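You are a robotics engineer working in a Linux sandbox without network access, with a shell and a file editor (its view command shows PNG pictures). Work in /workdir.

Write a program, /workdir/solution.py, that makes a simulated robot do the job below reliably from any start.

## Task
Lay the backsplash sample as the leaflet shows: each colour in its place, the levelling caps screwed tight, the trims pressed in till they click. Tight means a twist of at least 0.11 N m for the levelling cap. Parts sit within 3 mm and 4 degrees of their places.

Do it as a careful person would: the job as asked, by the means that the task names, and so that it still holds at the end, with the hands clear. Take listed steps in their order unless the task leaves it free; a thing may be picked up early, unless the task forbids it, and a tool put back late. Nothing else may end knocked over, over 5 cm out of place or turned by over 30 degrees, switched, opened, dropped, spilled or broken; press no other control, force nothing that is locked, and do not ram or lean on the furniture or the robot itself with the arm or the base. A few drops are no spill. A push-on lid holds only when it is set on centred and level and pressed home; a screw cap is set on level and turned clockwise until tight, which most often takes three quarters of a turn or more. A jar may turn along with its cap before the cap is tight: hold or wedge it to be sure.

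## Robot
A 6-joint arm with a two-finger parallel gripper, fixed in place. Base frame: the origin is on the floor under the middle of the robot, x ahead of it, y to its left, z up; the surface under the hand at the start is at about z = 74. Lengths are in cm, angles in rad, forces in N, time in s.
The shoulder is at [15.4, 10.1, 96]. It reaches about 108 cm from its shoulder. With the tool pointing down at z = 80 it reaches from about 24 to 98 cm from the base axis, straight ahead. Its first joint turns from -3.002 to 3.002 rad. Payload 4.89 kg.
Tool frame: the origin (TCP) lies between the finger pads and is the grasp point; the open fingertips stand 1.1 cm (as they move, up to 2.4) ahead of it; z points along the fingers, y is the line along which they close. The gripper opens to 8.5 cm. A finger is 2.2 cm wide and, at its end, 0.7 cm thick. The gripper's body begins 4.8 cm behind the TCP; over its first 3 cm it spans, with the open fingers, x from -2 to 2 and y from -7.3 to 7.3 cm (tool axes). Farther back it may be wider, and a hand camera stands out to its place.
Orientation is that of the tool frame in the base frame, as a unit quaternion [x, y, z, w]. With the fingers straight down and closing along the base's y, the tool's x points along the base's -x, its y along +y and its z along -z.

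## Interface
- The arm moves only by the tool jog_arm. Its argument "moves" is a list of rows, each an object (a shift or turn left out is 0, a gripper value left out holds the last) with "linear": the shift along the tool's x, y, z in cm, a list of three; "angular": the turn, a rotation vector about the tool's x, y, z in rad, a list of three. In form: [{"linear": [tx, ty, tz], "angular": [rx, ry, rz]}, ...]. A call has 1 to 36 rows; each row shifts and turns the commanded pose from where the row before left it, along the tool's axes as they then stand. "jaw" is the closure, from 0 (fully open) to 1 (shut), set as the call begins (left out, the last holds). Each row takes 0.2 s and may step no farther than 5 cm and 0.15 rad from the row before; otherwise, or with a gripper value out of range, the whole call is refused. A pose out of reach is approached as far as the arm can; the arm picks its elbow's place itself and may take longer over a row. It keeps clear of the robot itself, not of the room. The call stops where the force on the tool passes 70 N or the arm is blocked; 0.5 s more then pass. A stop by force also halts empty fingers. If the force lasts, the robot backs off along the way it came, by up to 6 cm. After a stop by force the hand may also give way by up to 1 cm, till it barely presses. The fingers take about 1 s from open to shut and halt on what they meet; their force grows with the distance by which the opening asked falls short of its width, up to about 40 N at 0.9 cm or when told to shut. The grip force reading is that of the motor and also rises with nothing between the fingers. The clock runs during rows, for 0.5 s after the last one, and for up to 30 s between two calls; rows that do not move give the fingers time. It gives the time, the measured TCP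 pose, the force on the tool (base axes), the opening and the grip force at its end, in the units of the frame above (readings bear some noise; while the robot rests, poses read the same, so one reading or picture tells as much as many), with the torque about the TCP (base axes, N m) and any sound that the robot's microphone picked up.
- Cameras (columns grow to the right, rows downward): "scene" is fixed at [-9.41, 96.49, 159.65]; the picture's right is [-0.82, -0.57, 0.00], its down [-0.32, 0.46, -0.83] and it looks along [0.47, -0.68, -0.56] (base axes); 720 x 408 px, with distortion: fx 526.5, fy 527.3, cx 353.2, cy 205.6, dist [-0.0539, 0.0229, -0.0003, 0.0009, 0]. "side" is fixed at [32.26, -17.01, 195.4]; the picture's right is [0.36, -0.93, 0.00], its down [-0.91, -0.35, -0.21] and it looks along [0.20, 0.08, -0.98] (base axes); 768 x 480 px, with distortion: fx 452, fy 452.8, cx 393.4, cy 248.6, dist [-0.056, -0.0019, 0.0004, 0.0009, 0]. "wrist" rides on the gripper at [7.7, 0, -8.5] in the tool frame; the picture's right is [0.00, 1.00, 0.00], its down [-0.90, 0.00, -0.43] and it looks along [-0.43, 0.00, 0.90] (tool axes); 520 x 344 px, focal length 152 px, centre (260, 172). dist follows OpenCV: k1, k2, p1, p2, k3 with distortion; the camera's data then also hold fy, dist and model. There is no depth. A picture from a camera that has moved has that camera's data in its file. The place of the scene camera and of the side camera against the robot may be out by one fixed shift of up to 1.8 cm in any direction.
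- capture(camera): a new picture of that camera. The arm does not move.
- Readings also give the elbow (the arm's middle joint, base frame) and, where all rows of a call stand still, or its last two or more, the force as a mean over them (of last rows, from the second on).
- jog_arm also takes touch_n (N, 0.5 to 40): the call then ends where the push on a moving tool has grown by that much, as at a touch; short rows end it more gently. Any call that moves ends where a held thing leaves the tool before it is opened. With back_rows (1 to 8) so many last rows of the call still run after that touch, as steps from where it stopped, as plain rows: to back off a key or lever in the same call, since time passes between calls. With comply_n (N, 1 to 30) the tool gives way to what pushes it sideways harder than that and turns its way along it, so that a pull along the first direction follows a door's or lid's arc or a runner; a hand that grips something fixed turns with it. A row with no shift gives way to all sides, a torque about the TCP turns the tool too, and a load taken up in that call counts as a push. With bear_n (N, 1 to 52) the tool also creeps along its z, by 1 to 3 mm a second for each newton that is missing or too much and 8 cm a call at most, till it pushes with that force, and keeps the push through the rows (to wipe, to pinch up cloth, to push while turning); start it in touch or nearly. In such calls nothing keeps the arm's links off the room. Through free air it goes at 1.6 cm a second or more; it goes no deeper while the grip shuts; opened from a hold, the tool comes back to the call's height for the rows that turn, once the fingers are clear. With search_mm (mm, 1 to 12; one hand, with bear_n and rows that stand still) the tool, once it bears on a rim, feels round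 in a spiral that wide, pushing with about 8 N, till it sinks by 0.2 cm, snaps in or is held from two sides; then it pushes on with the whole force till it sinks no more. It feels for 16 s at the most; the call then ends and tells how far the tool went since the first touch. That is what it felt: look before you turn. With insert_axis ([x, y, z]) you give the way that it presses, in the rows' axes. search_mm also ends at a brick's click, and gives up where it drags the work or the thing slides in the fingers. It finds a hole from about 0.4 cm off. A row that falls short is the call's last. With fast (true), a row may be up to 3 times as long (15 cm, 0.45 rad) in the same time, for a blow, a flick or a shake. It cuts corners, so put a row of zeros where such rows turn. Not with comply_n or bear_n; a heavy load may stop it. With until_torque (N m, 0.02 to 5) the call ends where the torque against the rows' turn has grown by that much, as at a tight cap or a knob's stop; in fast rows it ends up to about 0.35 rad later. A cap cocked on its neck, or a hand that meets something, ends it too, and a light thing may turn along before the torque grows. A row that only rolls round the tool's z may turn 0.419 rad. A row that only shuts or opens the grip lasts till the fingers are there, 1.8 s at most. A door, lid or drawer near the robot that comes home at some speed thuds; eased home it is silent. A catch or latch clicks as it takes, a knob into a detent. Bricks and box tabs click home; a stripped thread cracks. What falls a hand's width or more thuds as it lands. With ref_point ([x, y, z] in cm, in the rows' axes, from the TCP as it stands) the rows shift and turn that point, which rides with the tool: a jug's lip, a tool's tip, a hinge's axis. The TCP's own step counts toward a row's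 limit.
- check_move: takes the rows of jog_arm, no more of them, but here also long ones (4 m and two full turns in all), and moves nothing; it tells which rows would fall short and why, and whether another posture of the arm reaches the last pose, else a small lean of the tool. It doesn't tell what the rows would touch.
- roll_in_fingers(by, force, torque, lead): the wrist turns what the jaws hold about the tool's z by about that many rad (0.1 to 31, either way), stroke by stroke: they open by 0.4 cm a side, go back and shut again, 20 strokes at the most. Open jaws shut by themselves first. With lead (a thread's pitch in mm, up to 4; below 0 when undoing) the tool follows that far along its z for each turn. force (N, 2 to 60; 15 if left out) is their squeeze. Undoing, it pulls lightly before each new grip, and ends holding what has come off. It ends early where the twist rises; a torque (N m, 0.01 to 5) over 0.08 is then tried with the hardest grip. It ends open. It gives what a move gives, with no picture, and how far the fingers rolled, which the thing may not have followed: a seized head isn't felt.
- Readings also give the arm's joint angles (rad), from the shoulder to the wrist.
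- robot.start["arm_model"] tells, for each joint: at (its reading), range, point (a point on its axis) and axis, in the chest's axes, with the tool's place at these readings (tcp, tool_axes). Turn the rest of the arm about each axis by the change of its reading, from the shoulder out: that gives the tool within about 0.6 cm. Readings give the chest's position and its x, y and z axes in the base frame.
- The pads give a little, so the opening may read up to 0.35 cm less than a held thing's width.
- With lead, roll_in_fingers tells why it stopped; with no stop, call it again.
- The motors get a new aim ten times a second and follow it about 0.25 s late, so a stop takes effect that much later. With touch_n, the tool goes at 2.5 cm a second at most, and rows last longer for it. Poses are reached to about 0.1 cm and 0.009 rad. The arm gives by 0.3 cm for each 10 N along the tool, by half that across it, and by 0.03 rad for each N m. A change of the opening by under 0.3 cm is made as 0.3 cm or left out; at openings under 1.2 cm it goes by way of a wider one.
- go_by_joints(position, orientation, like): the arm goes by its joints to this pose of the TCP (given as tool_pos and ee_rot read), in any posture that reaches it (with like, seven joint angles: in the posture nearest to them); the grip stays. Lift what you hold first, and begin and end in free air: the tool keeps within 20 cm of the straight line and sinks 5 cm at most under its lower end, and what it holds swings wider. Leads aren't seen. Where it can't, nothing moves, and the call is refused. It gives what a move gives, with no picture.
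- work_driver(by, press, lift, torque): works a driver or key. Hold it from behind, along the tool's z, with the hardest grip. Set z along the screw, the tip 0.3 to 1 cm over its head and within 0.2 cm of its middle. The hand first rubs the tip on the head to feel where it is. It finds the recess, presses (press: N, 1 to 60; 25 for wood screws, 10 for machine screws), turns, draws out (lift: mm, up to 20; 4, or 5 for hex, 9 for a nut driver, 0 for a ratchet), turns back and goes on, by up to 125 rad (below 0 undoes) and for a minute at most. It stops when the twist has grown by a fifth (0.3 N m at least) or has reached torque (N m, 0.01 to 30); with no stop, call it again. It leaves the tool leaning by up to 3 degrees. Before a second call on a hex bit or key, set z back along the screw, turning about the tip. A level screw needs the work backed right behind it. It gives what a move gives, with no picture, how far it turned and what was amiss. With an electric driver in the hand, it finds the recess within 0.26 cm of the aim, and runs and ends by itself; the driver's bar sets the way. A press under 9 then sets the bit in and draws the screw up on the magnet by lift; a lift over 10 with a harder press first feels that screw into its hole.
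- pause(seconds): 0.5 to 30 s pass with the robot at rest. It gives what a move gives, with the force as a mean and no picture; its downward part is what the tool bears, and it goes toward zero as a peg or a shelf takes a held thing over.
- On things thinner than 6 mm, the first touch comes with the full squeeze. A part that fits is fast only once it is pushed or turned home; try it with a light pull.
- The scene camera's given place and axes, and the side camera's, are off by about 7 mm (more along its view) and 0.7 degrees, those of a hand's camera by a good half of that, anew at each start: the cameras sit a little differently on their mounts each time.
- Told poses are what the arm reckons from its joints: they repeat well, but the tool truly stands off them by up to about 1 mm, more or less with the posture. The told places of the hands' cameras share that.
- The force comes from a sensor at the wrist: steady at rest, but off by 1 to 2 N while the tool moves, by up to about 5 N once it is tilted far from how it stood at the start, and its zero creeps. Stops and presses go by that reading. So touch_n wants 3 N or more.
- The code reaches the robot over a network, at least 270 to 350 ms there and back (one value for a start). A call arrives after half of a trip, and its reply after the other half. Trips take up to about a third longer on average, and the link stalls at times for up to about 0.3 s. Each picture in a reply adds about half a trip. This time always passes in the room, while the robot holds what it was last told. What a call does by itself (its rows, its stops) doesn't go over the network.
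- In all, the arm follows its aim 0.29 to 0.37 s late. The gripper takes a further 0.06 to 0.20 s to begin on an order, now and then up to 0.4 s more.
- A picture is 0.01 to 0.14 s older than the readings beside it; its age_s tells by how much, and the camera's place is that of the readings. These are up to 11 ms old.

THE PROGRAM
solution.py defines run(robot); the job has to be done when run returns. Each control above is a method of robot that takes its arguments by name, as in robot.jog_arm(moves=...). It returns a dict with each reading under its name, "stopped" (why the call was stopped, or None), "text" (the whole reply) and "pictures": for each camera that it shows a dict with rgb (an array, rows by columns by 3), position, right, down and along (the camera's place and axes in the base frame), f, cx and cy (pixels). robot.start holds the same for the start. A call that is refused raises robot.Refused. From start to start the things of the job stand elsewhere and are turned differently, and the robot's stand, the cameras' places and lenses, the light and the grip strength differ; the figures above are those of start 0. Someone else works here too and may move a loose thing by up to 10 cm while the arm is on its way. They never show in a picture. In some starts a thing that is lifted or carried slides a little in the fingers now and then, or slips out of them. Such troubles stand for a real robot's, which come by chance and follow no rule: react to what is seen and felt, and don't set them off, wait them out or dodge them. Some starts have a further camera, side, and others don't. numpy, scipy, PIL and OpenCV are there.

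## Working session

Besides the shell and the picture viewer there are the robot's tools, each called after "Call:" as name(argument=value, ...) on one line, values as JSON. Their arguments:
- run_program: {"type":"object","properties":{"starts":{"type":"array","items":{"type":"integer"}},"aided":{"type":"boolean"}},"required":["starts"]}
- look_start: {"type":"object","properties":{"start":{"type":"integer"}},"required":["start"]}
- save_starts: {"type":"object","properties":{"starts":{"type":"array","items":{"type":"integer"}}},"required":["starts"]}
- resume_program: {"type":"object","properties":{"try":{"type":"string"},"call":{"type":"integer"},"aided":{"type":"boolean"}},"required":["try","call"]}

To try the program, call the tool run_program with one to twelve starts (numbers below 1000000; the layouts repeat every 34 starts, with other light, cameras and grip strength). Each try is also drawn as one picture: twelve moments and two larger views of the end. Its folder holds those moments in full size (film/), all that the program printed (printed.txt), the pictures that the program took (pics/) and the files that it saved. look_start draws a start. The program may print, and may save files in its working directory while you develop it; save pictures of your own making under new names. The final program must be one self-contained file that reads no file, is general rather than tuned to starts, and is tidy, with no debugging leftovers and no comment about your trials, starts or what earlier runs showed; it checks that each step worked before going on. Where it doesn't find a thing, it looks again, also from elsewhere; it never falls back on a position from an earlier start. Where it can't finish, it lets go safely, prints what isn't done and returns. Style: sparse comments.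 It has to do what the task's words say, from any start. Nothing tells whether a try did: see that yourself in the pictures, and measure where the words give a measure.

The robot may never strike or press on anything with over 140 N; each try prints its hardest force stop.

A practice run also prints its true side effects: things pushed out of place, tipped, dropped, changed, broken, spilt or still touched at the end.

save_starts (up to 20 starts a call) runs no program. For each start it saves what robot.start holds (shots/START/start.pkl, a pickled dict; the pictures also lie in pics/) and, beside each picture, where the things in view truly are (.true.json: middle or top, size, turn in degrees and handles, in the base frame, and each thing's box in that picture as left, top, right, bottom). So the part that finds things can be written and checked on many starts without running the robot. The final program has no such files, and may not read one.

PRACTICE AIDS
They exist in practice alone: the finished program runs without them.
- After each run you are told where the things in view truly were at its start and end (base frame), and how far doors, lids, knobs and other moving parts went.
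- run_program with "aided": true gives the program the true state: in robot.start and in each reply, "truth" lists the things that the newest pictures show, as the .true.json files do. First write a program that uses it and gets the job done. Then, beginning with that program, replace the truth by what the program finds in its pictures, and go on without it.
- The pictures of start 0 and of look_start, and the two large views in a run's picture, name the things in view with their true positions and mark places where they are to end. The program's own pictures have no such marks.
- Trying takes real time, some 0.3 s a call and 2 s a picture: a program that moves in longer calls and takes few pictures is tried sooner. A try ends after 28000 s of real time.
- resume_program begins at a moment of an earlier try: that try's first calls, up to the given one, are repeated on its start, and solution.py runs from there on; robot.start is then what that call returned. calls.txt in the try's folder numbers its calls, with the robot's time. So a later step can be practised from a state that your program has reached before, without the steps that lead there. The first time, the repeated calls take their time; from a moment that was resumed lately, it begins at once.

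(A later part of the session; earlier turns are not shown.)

View /workdir/v/s.png

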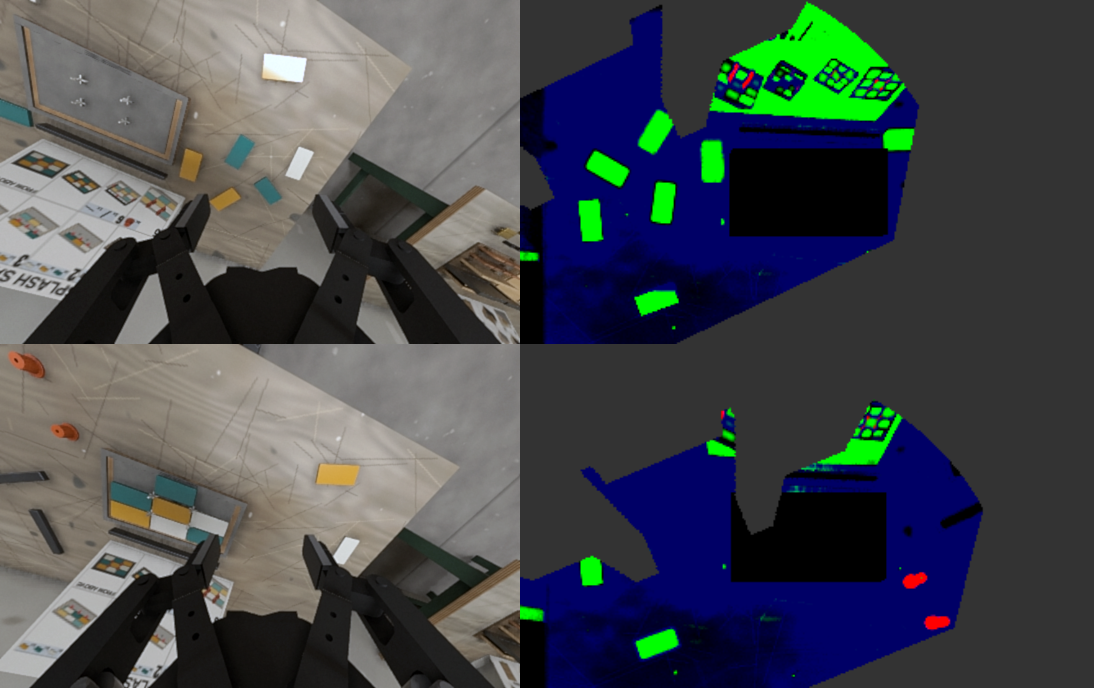

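```bash
cd /workdir && wc -l src/*.py && cat src/a_head.py src/b_view.py src/c_arm.py
```

```text
  119 src/a_head.py
  240 src/b_view.py
   99 src/c_arm.py
  365 src/d_parts.py
  287 src/e_room.py
  407 src/f_hand.py
  375 src/g_job.py
 1892 total
"""Lays the backsplash sample: tiles row by row, then the levelling caps, then the trims.

Lengths are in cm. The board frame has u to the right and v to the back, as seen
from the counter side, and its origin in the middle of the tile field.
"""
from collections import Counter
from copy import copy
from dataclasses import dataclass, replace
from itertools import product

import cv2
import numpy as np
from scipy.ndimage import gaussian_filter1d
from scipy.optimize import least_squares
from scipy.spatial.transform import Rotation

# The leaflet's rows in the order of its steps, each from left to right.
ROWS = ((0, ("white", "amber", "teal")),
        (1, ("teal", "white", "amber")),
        (-1, ("amber", "teal", "white")))
COLOURS = ("white", "amber", "teal")

TABLE_Z = 74.0
BOARD_H, POST_H, POST_R, CROSS_H = 2.0, 2.7, 0.35, 0.7
FACE_U, FACE_V, GROOVE, RIM, FRONT_V = 15.57, 8.07, 1.49, 1.21, -9.48
EDGE_U, BACK_V = FACE_U + GROOVE + RIM, FACE_V + GROOVE + RIM
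PITCH_U, PITCH_V = 10.4, 5.4
TILE = np.array([10.0, 5.0, 1.0])
TRIM_W, TRIM_H, LONG, SHORT = 1.4, 2.5, 34.0, 16.0
CAP_H, CAP_R, FLANGE_R, FLANGE_H = 2.7, 1.25, 1.8, 0.35
LEAFLET = np.array([42.0, 19.5, 26.5])

MAX_OPENING, FINGER_HALF = 8.52, 1.08
UP = np.array([0.0, 0.0, 1.0])


class Failed(Exception):
    """A step did not work out."""


class Hopeless(Failed):
    """Trying the step again will not help."""


def rot(vector):
    return Rotation.from_rotvec(vector).as_matrix()


def rotvec(matrix):
    return Rotation.from_matrix(matrix).as_rotvec()


def heading(angle):
    return np.array([np.cos(angle), np.sin(angle), 0.0])


def bearing(vector):
    return float(np.arctan2(vector[1], vector[0]))


def wrap(angle, period=2 * np.pi):
    return (angle + period / 2) % period - period / 2


def flat(vector):
    return float(np.hypot(vector[0], vector[1]))


def at_height(point, z):
    return np.array([point[0], point[1], z], float)


def upright(yaw):
    """Fingers down, with the hand camera looking towards yaw."""
    return rot(UP * yaw) @ np.diag([-1.0, 1.0, -1.0])


def leaning(yaw, lean, towards):
    """As upright, with the fingers swung out by lean in the direction towards."""
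    return rot(lean * heading(towards - np.pi / 2)) @ upright(yaw)


def tip_ahead(opening):
    """How far the fingertips stand ahead of the TCP."""
    return float(np.interp(opening, [0, 1.7, 3.45, 5.05, 6.85, 8.52], [2.39, 2.41, 2.30, 2.11, 1.70, 1.10]))


@dataclass
class Pose:
    p: np.ndarray
    R: np.ndarray

    def __call__(self, points):
        return np.asarray(points, float) @ self.R.T + self.p

    def __matmul__(self, other):
        return Pose(self(other.p), self.R @ other.R)

    def local(self, points):
        return (np.asarray(points, float) - self.p) @ self.R

    def inverse(self):
        return Pose(-self.R.T @ self.p, self.R.T)

    def nudged(self, step):
        """Shifted and turned in its own axes."""
        return Pose(self(step[:3]), self.R @ rot(step[3:6]))

    def shifted(self, vector):
        return Pose(self.p + vector, self.R)

    @property
    def yaw(self):
        return bearing(self.R[:, 0])


def level_pose(point, yaw):
    return Pose(np.array(point, float), rot(UP * yaw))


# ---------------------------------------------------------------- pictures

def camera_pose(picture):
    axes = np.array([picture["right"], picture["down"], picture["along"]], float).T
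    return Pose(np.array(picture["position"], float), Rotation.from_matrix(axes).as_matrix())


def box_corners(low, high):
    return np.array([[x, y, z] for x in (low[0], high[0]) for y in (low[1], high[1]) for z in (low[2], high[2])])


class HandCamera:
    """The hand camera's mount and white balance, as told and as calibrated."""

    def __init__(self, start):
        chest = np.array(start["chest axes"], float).T
        axes = chest @ np.array(start["arm_model"]["tool_axes"], float).T
        tool = Pose(np.array(start["tool_pos"], float), Rotation.from_matrix(axes).as_matrix())
        self.told_mount = tool.inverse() @ camera_pose(start["pictures"]["wrist"])
        self.correction = np.zeros(6)
        self.gains = np.ones(3, np.float32)


class View:
    def __init__(self, camera, picture, opening):
        self.camera, self.opening = camera, opening
        self.raw = np.asarray(picture["rgb"])
        self.told = camera_pose(picture)
        self.tool = self.told @ camera.told_mount.inverse()
        self.f, self.centre = picture["f"], np.array([picture["cx"], picture["cy"]], float)
        self.refresh()

    def refresh(self):
        self.eye = self.told.nudged(self.camera.correction)
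        self.clear = self.beside_gripper()
        rgb = self.raw.astype(np.float32) * self.camera.gains
        self.rgb = rgb / np.float32(np.median(rgb[:len(rgb) * 3 // 5].mean(2)) + 1)

    def project(self, points, eye=None):
        q = (eye or self.eye).local(points)
        return self.f * q[..., :2] / np.maximum(q[..., 2:], 0.5) + self.centre

    def on_plane(self, pixels, z):
        pixels = np.asarray(pixels, float)
        rays = np.concatenate([(pixels - self.centre) / self.f, np.ones_like(pixels[..., :1])], -1) @ self.eye.R.T
        return self.eye.p + rays * ((z - self.eye.p[2]) / np.minimum(rays[..., 2:], -0.02))

    def beside_gripper(self):
        half, tip = self.opening / 2, tip_ahead(self.opening)
        parts = [box_corners((-3.8, -3.8, -9), (3.8, 3.8, -6.4)), box_corners((-2.2, -1.6, -9), (2.2, 1.6, -4.8))]
        for side in (np.array([1, 1, 1]), np.array([1, -1, 1])):
            parts.append(side * box_corners((-1.1, half, tip - 4), (1.1, half + 1.2, tip)))
            joint = box_corners((-1.9, half, tip - 5.5), (1.9, half + 3.2, tip - 4.2))
            parts.append(side * np.vstack([joint, box_corners((-1.9, 0.5, -9.5), (1.9, 7, -8))]))
        return 1 - self.cover(map(self.tool, parts), 2 if self.camera.correction.any() else 10)

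    def cover(self, bodies, margin=0):
        """A mask of the pixels on convex bodies, each given by its corners."""
        mask = np.zeros(self.raw.shape[:2], np.uint8)
        for corners in bodies:
            outline = np.clip(self.project(corners), -3000, 3000).round().astype(np.int32)
            cv2.fillConvexPoly(mask, cv2.convexHull(outline), 1)
        return cv2.dilate(mask, np.ones((2 * margin + 1,) * 2, np.uint8)) if margin else mask

    def without(self, mask):
        view = copy(self)
        view.clear = self.clear & ~mask
        return view

    def sample(self, pixels, image=None):
        pixels = np.asarray(pixels, np.float32)
        return cv2.remap(self.rgb if image is None else image, pixels[..., 0], pixels[..., 1],
                         cv2.INTER_CUBIC, borderMode=cv2.BORDER_REPLICATE)

    def shows(self, pixels):
        pixels = np.asarray(pixels, np.float32)
        grid = pixels.reshape(len(pixels), -1, 2)
        return cv2.remap(self.clear, grid[..., 0], grid[..., 1], cv2.INTER_NEAREST).reshape(pixels.shape[:-1]) > 0

    def plan(self, frame, half_u, half_v, step, image=None):
        """The picture laid out on the u-v plane of a frame, and where that is valid."""
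        u, v = np.meshgrid(np.arange(-half_u, half_u + step / 2, step), np.arange(-half_v, half_v + step / 2, step))
        points = frame(np.dstack([u, v, 0 * u]))
        pixels = self.project(points)
        return self.sample(pixels, image), self.shows(pixels) & (self.eye.local(points)[..., 2] > 1)


def outline_points(segments, spacing):
    """Points along 3-D segments, with the direction of each."""
    points, directions = [], []
    for a, b in np.asarray(segments, float):
        length = np.linalg.norm(b - a)
        count = max(2, int(length / spacing))
        points.append(a + np.outer((np.arange(count) + 0.5) / count, b - a))
        directions.append(np.tile((b - a) / length, (count, 1)))
    return np.vstack(points), np.vstack(directions)


def find_edges(view, points, directions, image, reach, least):
    """Where image falls most steeply across each model edge, going from its left to its right.

    Returns the mask of edges found, their pixels and their normals.
    """
    pixels = view.project(points)
    along = view.project(points + 0.05 * directions) - pixels
    along /= np.linalg.norm(along, axis=1, keepdims=True) + 1e-9
    normal = np.c_[-along[:, 1], along[:, 0]]
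    steps = np.arange(-reach - 1.5, reach + 1.51, 0.25)
    line = pixels[:, None] + steps[None, :, None] * normal[:, None]
    profile = np.mean([view.sample(line + k * along[:, None], image) for k in (-1.2, 0, 1.2)], axis=0)
    fall = -4 * gaussian_filter1d(profile, 2.0, axis=1, order=1, mode="nearest")
    peak = (fall[:, 1:-1] >= fall[:, :-2]) & (fall[:, 1:-1] > fall[:, 2:]) & (np.abs(steps[1:-1]) <= reach)
    score = peak * fall[:, 1:-1] * np.exp(-0.5 * (steps[1:-1] / reach) ** 2)
    best, rows = score.argmax(1) + 1, np.arange(len(points))
    before, top, after = fall[rows, best - 1], fall[rows, best], fall[rows, best + 1]
    offset = steps[best] + 0.125 * (before - after) / np.minimum(before - 2 * top + after, -1e-9)
    found = pixels + offset[:, None] * normal
    good = peak[rows, best - 1] & (top > least) & view.shows(found - 2 * normal) & view.shows(found + 2 * normal)
    return good, found, normal


def solve(residuals, start, spread, centre=None):
    """Robust least squares with a Gaussian prior of the given spread."""
    centre = np.zeros(len(start)) if centre is None else centre

    def cost(x):
        r = residuals(x) / 0.35
        return np.r_[0.35 * r * np.sqrt(np.log1p(r * r + 1e-12) / (r * r + 1e-12)), (x - centre) / spread]
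    return least_squares(cost, start, x_scale=spread, max_nfev=25).x


# ---------------------------------------------------------------- the board

PORTRAIT_STEP = 0.2


def board_outline(inner=True):
    """The top edges of the board, each with the grey surface on its left."""
    a, b, c, d = FACE_U, FACE_V, FACE_U + GROOVE, FACE_V + GROOVE
    edges = [((c, d), (c, -b)), ((-c, d), (c, d)), ((-c, -b), (-c, d)),
             ((EDGE_U, FRONT_V), (EDGE_U, BACK_V)), ((EDGE_U, BACK_V), (-EDGE_U, BACK_V)),
             ((-EDGE_U, BACK_V), (-EDGE_U, FRONT_V)), ((-EDGE_U, FRONT_V), (EDGE_U, FRONT_V))]
    if inner:
        edges += [((a, -b), (a, b)), ((a, b), (-a, b)), ((-a, b), (-a, -b))]
    return outline_points([[(*p, 0), (*q, 0)] for p, q in edges], 0.8)


def greyness(view):
    """High on the board's grey, low on both the groove's wood and its dark walls."""
    return view.rgb.mean(2) - 1.1 * (view.rgb[..., 0] - view.rgb[..., 2])


def spot_board(view, z, near=None):
    """Matches a drawing of the board against the picture. Returns (score, pose)."""
    step = 0.5
    u, v = np.meshgrid(np.arange(-20, 20.1, step), np.arange(-12.5, 12.6, step))
    drawing = np.full(u.shape, 0.4, np.float32)
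    drawing[(abs(u) < EDGE_U) & (v > FRONT_V) & (v < BACK_V)] = 0
    drawing[(abs(u) < FACE_U + GROOVE) & (v > -FACE_V) & (v < FACE_V + GROOVE)] = 0.9
    drawing[(abs(u) < FACE_U) & (v < FACE_V) & (v > FRONT_V)] = 0
    drawing = cv2.GaussianBlur(drawing, (0, 0), 0.8)
    if near is None:
        middle, half, yaws = view.on_plane(view.centre, z), 70, np.radians(np.arange(0, 360, 4))
    else:
        middle, half, yaws = near.p, 26, near.yaw + np.radians(np.arange(-5, 5.1, 0.5))
    best = (-1.0, None)
    for yaw in yaws:
        frame = level_pose(middle, yaw)
        rgb, valid = view.plan(frame, half, half, step)
        if valid.sum() < drawing.size / 2:
            continue
        warmth = np.log(np.maximum(rgb[..., 0], 0.1) / np.maximum(rgb[..., 2], 0.1))
        usual = np.median(warmth[valid])
        warmth = np.where(valid, np.clip(warmth, usual - 0.35, usual + 0.45), usual).astype(np.float32)
        warmth += np.float32(0.01) * (np.indices(warmth.shape).sum(0) % 2).astype(np.float32)
        _, score, _, corner = cv2.minMaxLoc(cv2.matchTemplate(warmth, drawing, cv2.TM_CCOEFF_NORMED))
        if score > best[0]:
            best = (score, level_pose(frame([corner[0] * step - half + 20, corner[1] * step - half + 12.5, 0]), yaw))
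    return best


def portrait(view, board, margin=0.0):
    """The edges of brightness and warmth on the board, strong and faint ones alike."""
    rgb, valid = view.plan(board.shifted(0.3 * UP), 18.8 + margin, 10.4 + margin, PORTRAIT_STEP)
    layers = cv2.GaussianBlur(np.dstack([rgb.mean(2), 2 * (rgb[..., 0] - rgb[..., 2])]), (0, 0), 1)
    return (np.tanh(20 * np.dstack(np.gradient(layers, axis=(0, 1)))) * valid[..., None]).astype(np.float32)


def follow_board(view, board, former):
    """Matches a former portrait of the board against the picture. Returns (score, pose)."""
    best = (-1.0, None)
    for turn in np.radians(np.arange(-15, 15.1, 0.5)):
        frame = level_pose(board.p, board.yaw + turn)
        match = cv2.matchTemplate(portrait(view, frame, 10), former, cv2.TM_CCORR_NORMED)
        _, score, _, corner = cv2.minMaxLoc(match)
        if score > best[0]:
            best = (score, level_pose(frame([*(np.array(corner) * PORTRAIT_STEP - 10), 0]), frame.yaw))
    return best


def balance_white(view, board):
    rgb, valid = view.plan(board, 14, 7, 0.5)
    grey = np.median(rgb[valid], axis=0)
    view.camera.gains *= (grey.mean() / grey).astype(np.float32)


def fit_board(views, board, calibrate=False):
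    """Moves the board onto its edges, and with calibrate the camera's mount too.

    Returns the board and the share of its edges that agree.
    """
    camera = views[0].camera
    points, directions = board_outline(inner=calibrate)
    x = np.r_[board.p[:2], board.yaw, board.p[2], camera.correction]
    spread = np.array([2, 2, 0.1, 0.1, 0.6, 0.6, 0.8, 0.01, 0.01, 0.01])[:None if calibrate else 3]
    start, fixed = x[:len(spread)], x[len(spread):]
    images = [greyness(view) for view in views]
    guesses = [spot_board(view, board.p[2], board)[1] if calibrate else board for view in views]
    for tolerance in (1.1, 0.7, 0.4, 0.25, 0.2)[0 if calibrate else 2:]:
        matches, in_view = [], 0
        for view, image, guess in zip(views, images, guesses):
            view.eye = view.told.nudged(x[4:])
            reach = max(1.5, tolerance * view.f / np.linalg.norm(view.eye.p - board.p))
            matches.append(find_edges(view, guess(points), directions @ guess.R.T, image, reach, 0.03))
            in_view += view.shows(view.project(board(points))).sum()

        def residuals(values):
            y = np.r_[values, fixed]
            world = level_pose(y[[0, 1, 3]], y[2])(points)
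            return np.concatenate([((view.project(world[good], view.told.nudged(y[4:])) - found[good])
                                    * normal[good]).sum(1) for view, (good, found, normal) in zip(views, matches)])
        x = np.r_[solve(residuals, x[:len(spread)], spread, start), fixed]
        board = level_pose(x[[0, 1, 3]], x[2])
        guesses = [board] * len(views)
    if calibrate:
        camera.correction = x[4:]
        for view in views:
            view.refresh()
    return board, (np.abs(residuals(x[:len(spread)])) < 0.6).sum() / max(in_view, 1)


# ---------------------------------------------------------------- the arm

STILL = {"linear": [0.0, 0.0, 0.0]}
PIVOT = np.array([6.0, 0.0, 0.0])


def radius(point):
    return flat(point - PIVOT)


def azimuth(point):
    return bearing(point - PIVOT)


def natural_yaw(point):
    """The yaw at which the wrist is in the middle of its range."""
    return azimuth(point) - np.arcsin(min(12.7 / radius(point), 1.0))


def tool_yaw(pose):
    """The yaw of a tool pose, counted on from the middle of the wrist's range."""
    m = pose.R @ upright(0).T
    middle = natural_yaw(pose([0, 0, -24]))
    return middle + wrap(np.arctan2(m[1, 0] - m[0, 1], m[0, 0] + m[1, 1]) - middle)


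class Arm:
    """Keeps track of the commanded pose (goal) beside the measured one (pose)."""

    def __init__(self, robot):
        self.robot = robot
        self.camera = HandCamera(robot.start)
        self.clicked = False
        self.read(robot.start)
        self.goal = self.pose

    def read(self, reply):
        self.stopped = reply.get("stopped")
        self.pose = Pose(np.array(reply["tool_pos"], float), Rotation.from_quat(reply["ee_rot"]).as_matrix())
        self.force, self.torque = np.array(reply["contact_force"], float), np.array(reply["ft_torque"], float)
        self.opening = float(reply["opening"])
        self.holds = self.opening > 0.8 and reply["finger_force"] > 8
        self.clicked |= any(word in str(reply.get("heard")) for word in ("snap", "click"))

    def waypoints(self, targets, step, turn):
        poses = [self.goal]
        for target in targets:
            a = poses[-1]
            spin = rot(UP * (tool_yaw(target) - tool_yaw(a)))
            rest = rotvec(target.R @ (spin @ a.R).T)
            angle = abs(tool_yaw(target) - tool_yaw(a)) + np.linalg.norm(rest)
            count = int(np.ceil(max(np.linalg.norm(target.p - a.p) / step, angle / turn, 1e-6)))
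            for k in np.arange(1, count + 1) / count:
                R = rot(k * rest) @ rot(UP * k * (tool_yaw(target) - tool_yaw(a))) @ a.R
                poses.append(Pose(a.p + k * (target.p - a.p), R))
        return poses

    def move(self, *targets, step=4.0, turn=0.14, settle=2, **options):
        """Goes through the poses. Returns why it was stopped, or None."""
        poses = self.waypoints(targets, step, turn)
        poses += [poses[-1]] * settle
        for first in range(0, len(poses) - 1, 36):
            part = poses[first:first + 37]
            rows = [{"linear": a.local(b.p).tolist(), "angular": rotvec(a.R.T @ b.R).tolist()}
                    for a, b in zip(part, part[1:])]
            self.read(self.robot.jog_arm(moves=rows, **options))
            self.goal = part[-1]
            if self.stopped:
                self.goal = self.nearest_on(part)
                return self.stopped
        if settle >= 2 and np.linalg.norm(self.force) < 4:
            self.resync()
        return None

    def nearest_on(self, poses):
        fine = [Pose(a.p + k * (b.p - a.p), a.R @ rot(k * rotvec(a.R.T @ b.R)))
                for a, b in zip(poses, poses[1:]) for k in np.linspace(0, 1, 11)]
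        best = min(fine, key=lambda q: np.linalg.norm(q.p - self.pose.p) + 10 * np.linalg.norm(q.R - self.pose.R))
        return best if np.linalg.norm(best.p - self.pose.p) < 0.6 else self.pose

    def resync(self):
        """Drops whatever lies between goal and pose beyond the arm's own scatter."""
        shift, twist = self.pose.p - self.goal.p, rotvec(self.pose.R @ self.goal.R.T)
        self.goal = Pose(self.pose.p - np.clip(shift, -0.06, 0.06), rot(-np.clip(twist, -0.005, 0.005)) @ self.pose.R)

    def wait(self, rows=3, **options):
        self.read(self.robot.jog_arm(moves=[STILL] * rows, **options))

    def grip(self, opening):
        self.wait(1, jaw=float(np.clip(1 - opening / MAX_OPENING, 0, 1)))

    def roll(self, **options):
        self.read(self.robot.roll_in_fingers(**options))
        self.goal = self.pose

    def look(self):
        return View(self.camera, self.robot.capture(camera="wrist")["pictures"]["wrist"], self.opening)
```

```bash
cd /workdir && cat src/d_parts.py
```

```text
# ---------------------------------------------------------------- the parts

PLAN_STEP = 0.4


@dataclass(eq=False)
class Part:
    """A tile, cap or trim. Its pose is at the middle of its underside, with x along it.

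    A stray is not known to rest flat and has to be looked at from several sides.
    """
    kind: str
    size: np.ndarray
    pose: Pose
    colour: str = ""
    stray: bool = False
    seen_from: float = 99.0
    sightings: int = 1

    @property
    def name(self):
        return {"tile": self.colour + " tile", "cap": "cap"}.get(self.kind, self.kind + " trim")

    @property
    def is_trim(self):
        return self.kind in ("long", "short")

    @property
    def lying(self):
        return self.is_trim and self.size[1] > self.size[2]

    @property
    def toppled(self):
        return self.kind == "cap" and self.pose.R[2, 2] < 0.55

    @property
    def centre(self):
        return self.pose(UP * self.size[2] / 2)

    def moved(self, pose):
        return replace(self, pose=pose)

    def distance(self, points):
        """From the footprint, negative inside it."""
        q = np.abs(self.pose.local(points)[..., :2])
        if self.kind in ("cap", "post"):
            return np.linalg.norm(q, axis=-1) - self.size[0] / 2
        q = q - self.size[:2] / 2
        return np.linalg.norm(np.maximum(q, 0), axis=-1) + np.minimum(q.max(-1), 0)

    def gap(self, points):
        """From the body. Heights are known better than places, so passing over it counts for more."""
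        z = self.pose.local(points)[..., 2]
        over = z - self.size[2]
        return np.maximum.reduce([self.distance(points), np.where(over > 0.1, over + 0.5, -9), -z - 0.5])

    def corners(self):
        """Points that span its outline, in its own axes."""
        if self.kind == "cap":
            ring = np.array([heading(a) for a in np.linspace(0, 2 * np.pi, 24, endpoint=False)])
            return np.vstack([ring * FLANGE_R, ring * FLANGE_R + UP * FLANGE_H, ring * CAP_R + UP * CAP_H])
        return box_corners(self.size * [-0.5, -0.5, 0], self.size * [0.5, 0.5, 1])

    def body(self):
        return self.pose(self.corners())

    def grid(self, share=1.0, z=0.0):
        x, y = np.meshgrid(*(np.linspace(-0.5, 0.5, max(3, int(n / 0.8))) * n * share for n in self.size[:2]))
        return self.pose(np.c_[x.ravel(), y.ravel(), np.full(x.size, z)])


def sizes_of(kind):
    if kind in ("long", "short"):
        length = LONG if kind == "long" else SHORT
        return [np.array([length, TRIM_W, TRIM_H]), np.array([length, TRIM_H, TRIM_W])]
    return [TILE if kind == "tile" else np.array([2 * FLANGE_R, 2 * FLANGE_R, CAP_H])]


def ramp(value, zero, one):
    return np.clip((value - zero) / (one - zero), 0, 1).astype(np.float32)


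def hues(rgb):
    """Redness, yellowness and brightness on a log scale."""
    log = np.log(np.maximum(rgb, 0.03))
    return log[..., 0] - log[..., 1], log[..., 1] - log[..., 2], log[..., 1]


def contrast(view, part):
    """A picture in which the part is higher than what lies round it."""
    r, g, b = np.moveaxis(view.rgb, -1, 0)
    if part.kind == "tile":
        return {"teal": 1.5 * (g - r), "amber": 0.8 * (r - b), "white": 0.4 * (g + b)}[part.colour]
    if part.kind == "cap":
        return 1.2 * (r - g)
    dark = -0.7 * g - 1.2 * np.abs(r - b + 0.05) / (g + 0.1)
    return cv2.morphologyEx(dark, cv2.MORPH_CLOSE, np.ones((3, 3)))


def colour_of(view, part):
    """Glare only ever bleaches a tile, so a little colour outweighs much white."""
    pixels = view.project(part.grid(0.8, TILE[2]))
    red, yellow, _ = hues(view.sample(pixels[None])[0][view.shows(pixels)])
    teal, amber = (red < -0.22).sum(), (yellow > 0.42).sum()
    return "white" if max(teal, amber) < 0.2 * len(red) else "teal" if teal > amber else "amber"


def silhouette(view, part, top_only=False):
    """Points on the part's outline as this view sees it, their directions and their weights."""
    corners = part.corners()
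    inset, rounding = {"cap": (0, 0), "tile": (0.08, 0.08)}.get(part.kind, (0.31, 0.28))
    corners = corners - inset * np.sign(corners - UP * part.size[2] / 2)
    if top_only:
        corners = corners[corners[:, 2] > part.size[2] / 2]
    hull = cv2.convexHull(view.project(part.pose(corners)).astype(np.float32), clockwise=True, returnPoints=False)
    ring = corners[hull.ravel()]
    segments = [(a, b) for a, b in zip(ring, np.roll(ring, -1, 0)) if abs(a[2] - b[2]) < 0.5]
    points, directions = outline_points(segments, 0.25)
    weights = np.where((points[:, 2] > 0.5) | (part.kind == "cap"), 1.0, 0.4)
    outwards = np.cross(points - part.pose.local(view.eye.p), directions)
    return points + rounding * outwards / np.linalg.norm(outwards, axis=1, keepdims=True), directions, weights


def fit_part(view, part, spread=(1, 1, 0, 0, 0, 0.2), tolerances=(1.2, 0.7, 0.4, 0.25), top_only=False):
    """Moves the part onto its outline, in the directions that have a spread.

    Returns it with the share of its outline that agrees and with the number of ends that do.
    """
    image = contrast(view, part)
    scale = view.f / np.linalg.norm(view.eye.p - part.pose.p)
    # After the pose come the outline's swelling in pixels and a trim's seeming excess of length at each end.
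    spread = np.r_[spread, 0.4, 0.4] * [1, 1, 1, 1, 1, part.kind != "cap", 1, part.is_trim]
    free, start = spread > 0, part.pose
    x = np.zeros(8)

    def filled(values):
        x[free] = values
        return x
    for tolerance in tolerances:
        points, directions, weights = silhouette(view, part, top_only)
        end = np.sign(points[:, 0]) * (np.abs(directions[:, 1]) > 0.9)
        stretch = np.outer(end, [1, 0, 0])
        good, found, normal = find_edges(view, part.pose(points + x[7] * stretch), directions @ part.pose.R.T, image,
                                         max(1.5, tolerance * scale), 0.04)
        if good.sum() < 6:
            return part, 0.0, 0

        def residuals(y):
            return ((view.project(start.nudged(y)(points + y[7] * stretch)) - found) * normal).sum(1) + y[6]
        filled(solve(lambda y: (residuals(filled(y)) * weights)[good], x[free], spread[free]))
        part = part.moved(start.nudged(x))
    agrees = good & (np.abs(residuals(x)) < max(1.0, 0.17 * scale))
    shown = view.shows(view.project(part.pose(points))) | agrees
    ends = sum(agrees[end == side].sum() >= max(1, 0.4 * (end == side).sum()) for side in (-1, 1))
    return part, weights[agrees].sum() / max(weights[shown].sum(), 0.5 * weights.sum()), ends * (abs(x[7]) < 0.5)


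def best_fit(view, part):
    """Fits a part as it may rest. Seen from above, a trim's sides mirror the table and may not show."""
    away = (part.pose.p - view.eye.p) / (view.eye.p[2] - part.pose.p[2]) * [1, 1, 0]
    steep = part.is_trim and abs(away @ part.pose.R[:, 1]) < 0.6
    fits = []
    for size, top_only in product(sizes_of(part.kind), (False, True)[:1 + steep]):
        pose = part.pose.shifted(-away * (size[2] * (0.8 if top_only else 0.5) - 1))
        fits.append(fit_part(view, replace(part, size=size, pose=pose), top_only=top_only))
    return max(fits, key=lambda fit: fit[1] + 0.2 * fit[2])


def blur(image, sigma):
    small = cv2.resize(image, None, fx=0.25, fy=0.25, interpolation=cv2.INTER_AREA)
    return cv2.resize(cv2.GaussianBlur(small, (0, 0), sigma / PLAN_STEP / 4), image.shape[::-1])


class Plan:
    """One view laid out on the table, sorted into wood, tile, cap and trim."""

    def __init__(self, view, board):
        self.frame = level_pose(at_height(board([0, 6, 0]), board.p[2] - BOARD_H + 1), board.yaw)
        half = np.array([70.0, 42.0])
        rgb, self.valid = view.plan(self.frame, *half, PLAN_STEP)
        v, u = np.indices(self.valid.shape)
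        away = self.frame(np.dstack([u * PLAN_STEP - half[0], v * PLAN_STEP - half[1], 0 * u])) - view.eye.p
        self.valid &= np.hypot(away[..., 0], away[..., 1]) < -1.7 * away[..., 2]
        self.half = half
        self.view, self.outside = view, np.ones(self.valid.shape, np.float32)
        self.hide(board(box_corners((-EDGE_U, FRONT_V, -BOARD_H), (EDGE_U, BACK_V, 0))))
        red, yellow, bright = hues(rgb)
        self.warm = ramp(red + yellow, 0.04, 0.14) * (red + yellow < 0.7)
        wood = self.valid * self.outside * self.warm
        for _ in range(3):
            usual = ((blur(wood * bright, 4) + 0.03 * blur(wood * bright, 14))
                     / (blur(wood, 4) + 0.03 * blur(wood, 14) + 1e-6))
            wood = wood * (np.abs(bright - usual) < 0.3)
        bright = bright - usual
        cap = ramp(red, 0.25, 0.45) * ramp(red - 0.6 * yellow, -0.1, 0.05)
        teal, amber = ramp(red, -0.1, -0.3), ramp(yellow, 0.35, 0.6) * (1 - cap)
        white = ramp(bright, 0.12, 0.28) * ramp(red + yellow, 0.2, 0.1)
        dark = ramp(bright, -0.15, -0.35) * ramp(red + yellow, 0.2, 0.08) * (1 - teal)
        self.maps = {"tile": np.maximum.reduce([teal, amber, white]), "cap": cap, "long": dark, "short": dark}

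    def hide(self, points):
        """Leaves out the cells behind the hull of the points."""
        eye = self.view.eye.p
        behind = eye + (points - eye) * ((self.frame.p[2] - eye[2]) / np.minimum(points[:, 2:] - eye[2], -0.5))
        cells = (self.frame.local(behind)[:, :2] + self.half) / PLAN_STEP
        cv2.fillConvexPoly(self.outside, cv2.convexHull(cells.round().astype(np.int32)), 0)

    def share(self, layer, points):
        """The mean of a layer under those of the points that are in view; None if few are."""
        cells = ((self.frame.local(points)[None, :, :2] + self.half) / PLAN_STEP).astype(np.float32)
        seen, values = (cv2.remap(image.astype(np.float32), cells[..., 0], cells[..., 1], cv2.INTER_NEAREST)
                        for image in (self.valid * self.outside, layer))
        return float(values[seen > 0].mean()) if seen.mean() > 0.4 else None

    def lies_on_wood(self, part):
        ring = np.array([[x, side * (part.size[1] / 2 + 2.8), 0] for side in (-1, 1)
                         for x in np.linspace(-0.5, 0.5, 15) * part.size[0]])
        sides = [self.share(self.warm, part.pose(half)) for half in (ring[:15], ring[15:])]
        return part.kind == "cap" or np.mean([0.5 if side is None else side for side in sides]) > 0.4

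    def candidates(self, kind):
        """Poses at which a box of this kind's size is filled and stands free, the best first."""
        length, width, turns = {"tile": (10, 5, 18), "cap": (3.2, 3.2, 1), "short": (16, 1.4, 36),
                                "long": (34, 1.4, 72)}[kind]
        filled = self.maps[kind] * self.valid * self.outside
        rows, columns = np.nonzero(filled > 0.5)
        if len(rows) < 20:
            return []
        middle = np.array([columns.max() + columns.min(), rows.max() + rows.min()]) / 2
        side = int(np.hypot(np.ptp(rows), np.ptp(columns))) + 20
        crowded = np.maximum(filled, 0.7 * ~self.valid).astype(np.float32)
        layers = np.dstack([filled, crowded]).astype(np.float32)
        found = []
        for yaw in np.arange(turns) * np.pi / turns:
            turn = rot(UP * yaw)[:2, :2]
            back = np.c_[turn, middle - turn @ [side / 2, side / 2]]
            turned = cv2.warpAffine(layers, back, (side, side), flags=cv2.INTER_LINEAR | cv2.WARP_INVERSE_MAP)

            def total(layer, x, y):
                box = (int(x / PLAN_STEP / 2) * 2 + 1, int(y / PLAN_STEP / 2) * 2 + 1)
                return cv2.boxFilter(turned[..., layer], -1, box, normalize=False), box[0] * box[1]
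            inside, count = total(0, length - 0.8, width)
            (near, few), (long, many) = total(1, length + 1.6, width), total(1, length + 4.0, width)
            ends = (long - near) / (many - few)
            (near, few), (wide, many) = total(1, length, width + 1.2), total(1, length, width + 3.6)
            score = inside / count - 0.9 * ends - 0.5 * (wide - near) / (many - few)
            peaks = (score > 0.55) & (score >= cv2.dilate(score, np.ones((7, 7))))
            for row, column in zip(*np.nonzero(peaks)):
                u, v = back @ [column, row, 1] * PLAN_STEP - self.half
                found.append((score[row, column] + 0.01 * inside[row, column] / count,
                              level_pose(self.frame([u, v, -1]), self.frame.yaw + yaw)))
        return [pose for _, pose in sorted(found, key=lambda item: -item[0])]


def find_parts(plan):
    """The loose parts on the table that a view shows."""
    view, parts = plan.view, []
    for kind in ("tile", "cap", "long", "short"):
        tried = []
        for pose in plan.candidates(kind):
            if any(other.distance(pose.p) < 0.5 for other in tried + parts):
                continue
            part = Part(kind, sizes_of(kind)[0], pose)
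            if kind == "tile":
                part.colour = colour_of(view, part)
            part, agree, ends = best_fit(view, part)
            tried.append(part.moved(pose))
            whole = ends >= {"cap": 0, "tile": 1}.get(kind, 2)
            if (agree > 0.62 and whole and abs(plan.frame.local(part.pose.p)[0]) < 64 and plan.lies_on_wood(part)
                    and all(other.distance(part.pose.p) > 0 for other in parts)):
                part.seen_from = float(np.linalg.norm(view.eye.p - part.pose.p))
                parts.append(part)
    return parts


def find_leaflet(plans):
    """The middle of the leaflet's lower edge, with y pointing behind it."""
    seen = sum(plan.valid.astype(np.float32) for plan in plans)
    table = (sum(plan.valid * np.maximum(plan.warm, plan.maps["long"]) for plan in plans) + 0.05) / (seen + 0.1)
    x, y = np.meshgrid(np.arange(-26, 26.1, PLAN_STEP), np.arange(-3.2, 8.1, PLAN_STEP))
    drawing = ((np.abs(x) > LEAFLET[0] / 2) | (y < 0)).astype(np.float32)
    frame, half, best = plans[0].frame, plans[0].half, (-1.0, None)
    for yaw in np.radians(np.arange(-20, 20.1, 2)):
        window = Pose(frame([0, 20, -1]), frame.R @ rot(UP * yaw))
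        u, v = np.meshgrid(np.arange(-48, 48, PLAN_STEP), np.arange(-16, 20, PLAN_STEP))
        cells = ((frame.local(window(np.dstack([u, v, 0 * u])))[..., :2] + half) / PLAN_STEP).astype(np.float32)
        patch = cv2.remap(table.astype(np.float32), cells[..., 0], cells[..., 1], cv2.INTER_LINEAR, borderValue=0.5)
        _, score, _, (column, row) = cv2.minMaxLoc(cv2.matchTemplate(patch, drawing, cv2.TM_CCOEFF_NORMED))
        if score > best[0]:
            best = (score, Pose(window([u[row, column] + 26, v[row, column] + 3.2, 0]), window.R))
    return best


# ---------------------------------------------------------------- strays

def evidence(view, part, known):
    """1 where a pixel has the part's colour, -1 where it has not, 0 where nothing can be told."""
    red, yellow, bright = hues(cv2.GaussianBlur(view.rgb, (0, 0), 0.7))
    free = (view.clear > 0) & (view.cover(known, 2) == 0)
    wood = free & (red + yellow > 0.1) & (red + yellow < 0.6)
    bright = bright - np.median(bright[wood if wood.sum() > 500 else view.clear > 0])
    cap = ramp(red, 0.25, 0.45) * ramp(red - 0.6 * yellow, -0.1, 0.05)
    white = ramp(bright, 0.08, 0.26) * ramp(red + yellow, 0.22, 0.12) * ramp(red, -0.2, -0.1)
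    dark = np.maximum(ramp(bright, -0.35, -0.6) * ramp(red + yellow, 0.25, 0.12),
                      ramp(bright, 0.1, -0.1) * ramp(red + yellow, 0.0, -0.1)) * ramp(red, -0.3, -0.15)
    like = {"teal": ramp(red, -0.1, -0.3), "amber": ramp(yellow, 0.35, 0.6) * (1 - cap), "white": white,
            "cap": cap}.get(part.colour or part.kind, dark)
    if part.colour in ("teal", "amber"):
        like = np.maximum(like, 0.5 * ramp(bright, 0.1, 0.3))
    return np.where(free, 2 * like - 1, np.minimum(2 * like - 1, 0) * view.clear).astype(np.float32)


def stray_spots(view, part, known, z, reach, least=0.08):
    """Unexplained patches of the part's colour, the likeliest first."""
    step, frame = 0.4, level_pose(at_height(part.centre, z), 0)
    image, valid = view.plan(frame, reach, reach, step, evidence(view, part, known))
    mask = cv2.morphologyEx((valid & (image > 0.3)).astype(np.uint8), cv2.MORPH_OPEN, np.ones((2, 2), np.uint8))
    _, _, stats, middles = cv2.connectedComponentsWithStats(cv2.morphologyEx(mask, cv2.MORPH_CLOSE, np.ones((5, 5))))
    full, spots = part.size[0] * part.size[1:].max(), []
    for area, middle in zip(stats[1:, cv2.CC_STAT_AREA] * step ** 2, middles[1:] * step - reach):
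        if least * full < area < 3 * full:
            spots.append((min(area / full, 0.6) / (1 + (flat(middle) / 10) ** 2), frame([*middle, 0])))
    return [point for _, point in sorted(spots, key=lambda spot: -spot[0])]


def fit_stray(views, part, known, point, ground):
    """Breeds poses above the ground until the part's outline fills a patch of its colour in all views.

    Returns the part and the share of its outline that is filled.
    """
    random = np.random.default_rng(0)
    images = [evidence(view, part, known) for view in views]
    weights = [(view.eye.local(point)[2] / view.f) ** 2 for view in views]
    corners = part.corners() - UP * part.size[2] / 2
    if part.kind != "cap":
        corners -= np.sign(corners) * (0.2 if part.is_trim else 0.1)

    def scored(pose):
        above = (pose(corners)[:, 2] - ground(pose(corners))).min()
        pose = pose.shifted(UP * max(0.0, -above))
        area = sum(weight * image[view.cover([pose(corners)]) > 0].sum()
                   for view, image, weight in zip(views, images, weights))
        return area * (1 - 0.03 * np.clip(above - 0.6, 0, 1)), pose

    def guess():
        roll = random.normal(0, 0.3 if part.kind == "tile" else 2)
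        R = rot(UP * random.uniform(0, 2 * np.pi)) @ rot([0, random.normal(0, 0.08), 0]) @ rot([roll, 0, 0])
        return Pose(point + random.normal(0, 1, 3) + R[:, 0] * random.normal(0, part.size[0] / 6), R)
    swing = 2 / np.array([part.size[1:].max(), part.size[0], part.size[0]])
    spread = np.r_[max(1, part.size[0] / 10), 1, 1, swing]
    best = [scored(guess()) for _ in range(1200)]
    for scale, kept in zip(np.geomspace(0.9, 0.06, 30), np.geomspace(40, 5, 30).astype(int)):
        best = sorted(best, key=lambda item: -item[0])[:kept]
        steps = random.normal(0, scale, (200, 6)) * spread * (random.random((200, 6)) < 0.6)
        best += [scored(best[k % kept][1].nudged(step)) for k, step in enumerate(steps)]
    pose = max(best, key=lambda item: item[0])[1]
    inside = np.concatenate([image[view.cover([pose(corners)]) > 0] for view, image in zip(views, images)])
    filled = inside.sum() / max(np.abs(inside).sum(), 0.3 * len(inside), 1)
    quarters = {"cap": (0,), "tile": (0, 2)}.get(part.kind, range(4))
    turns = max(quarters, key=lambda k: (pose.R @ rot([k * np.pi / 2, 0, 0]))[2, 2])
    R, size = pose.R @ rot([turns * np.pi / 2, 0, 0]), part.size[[0, 2, 1]] if turns % 2 else part.size
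    # Blur swells the patch, which makes the part seem a little nearer than it is.
    return replace(part, size=size, pose=Pose(pose.p - 0.15 * UP - R[:, 2] * size[2] / 2, R), stray=True), filled
```

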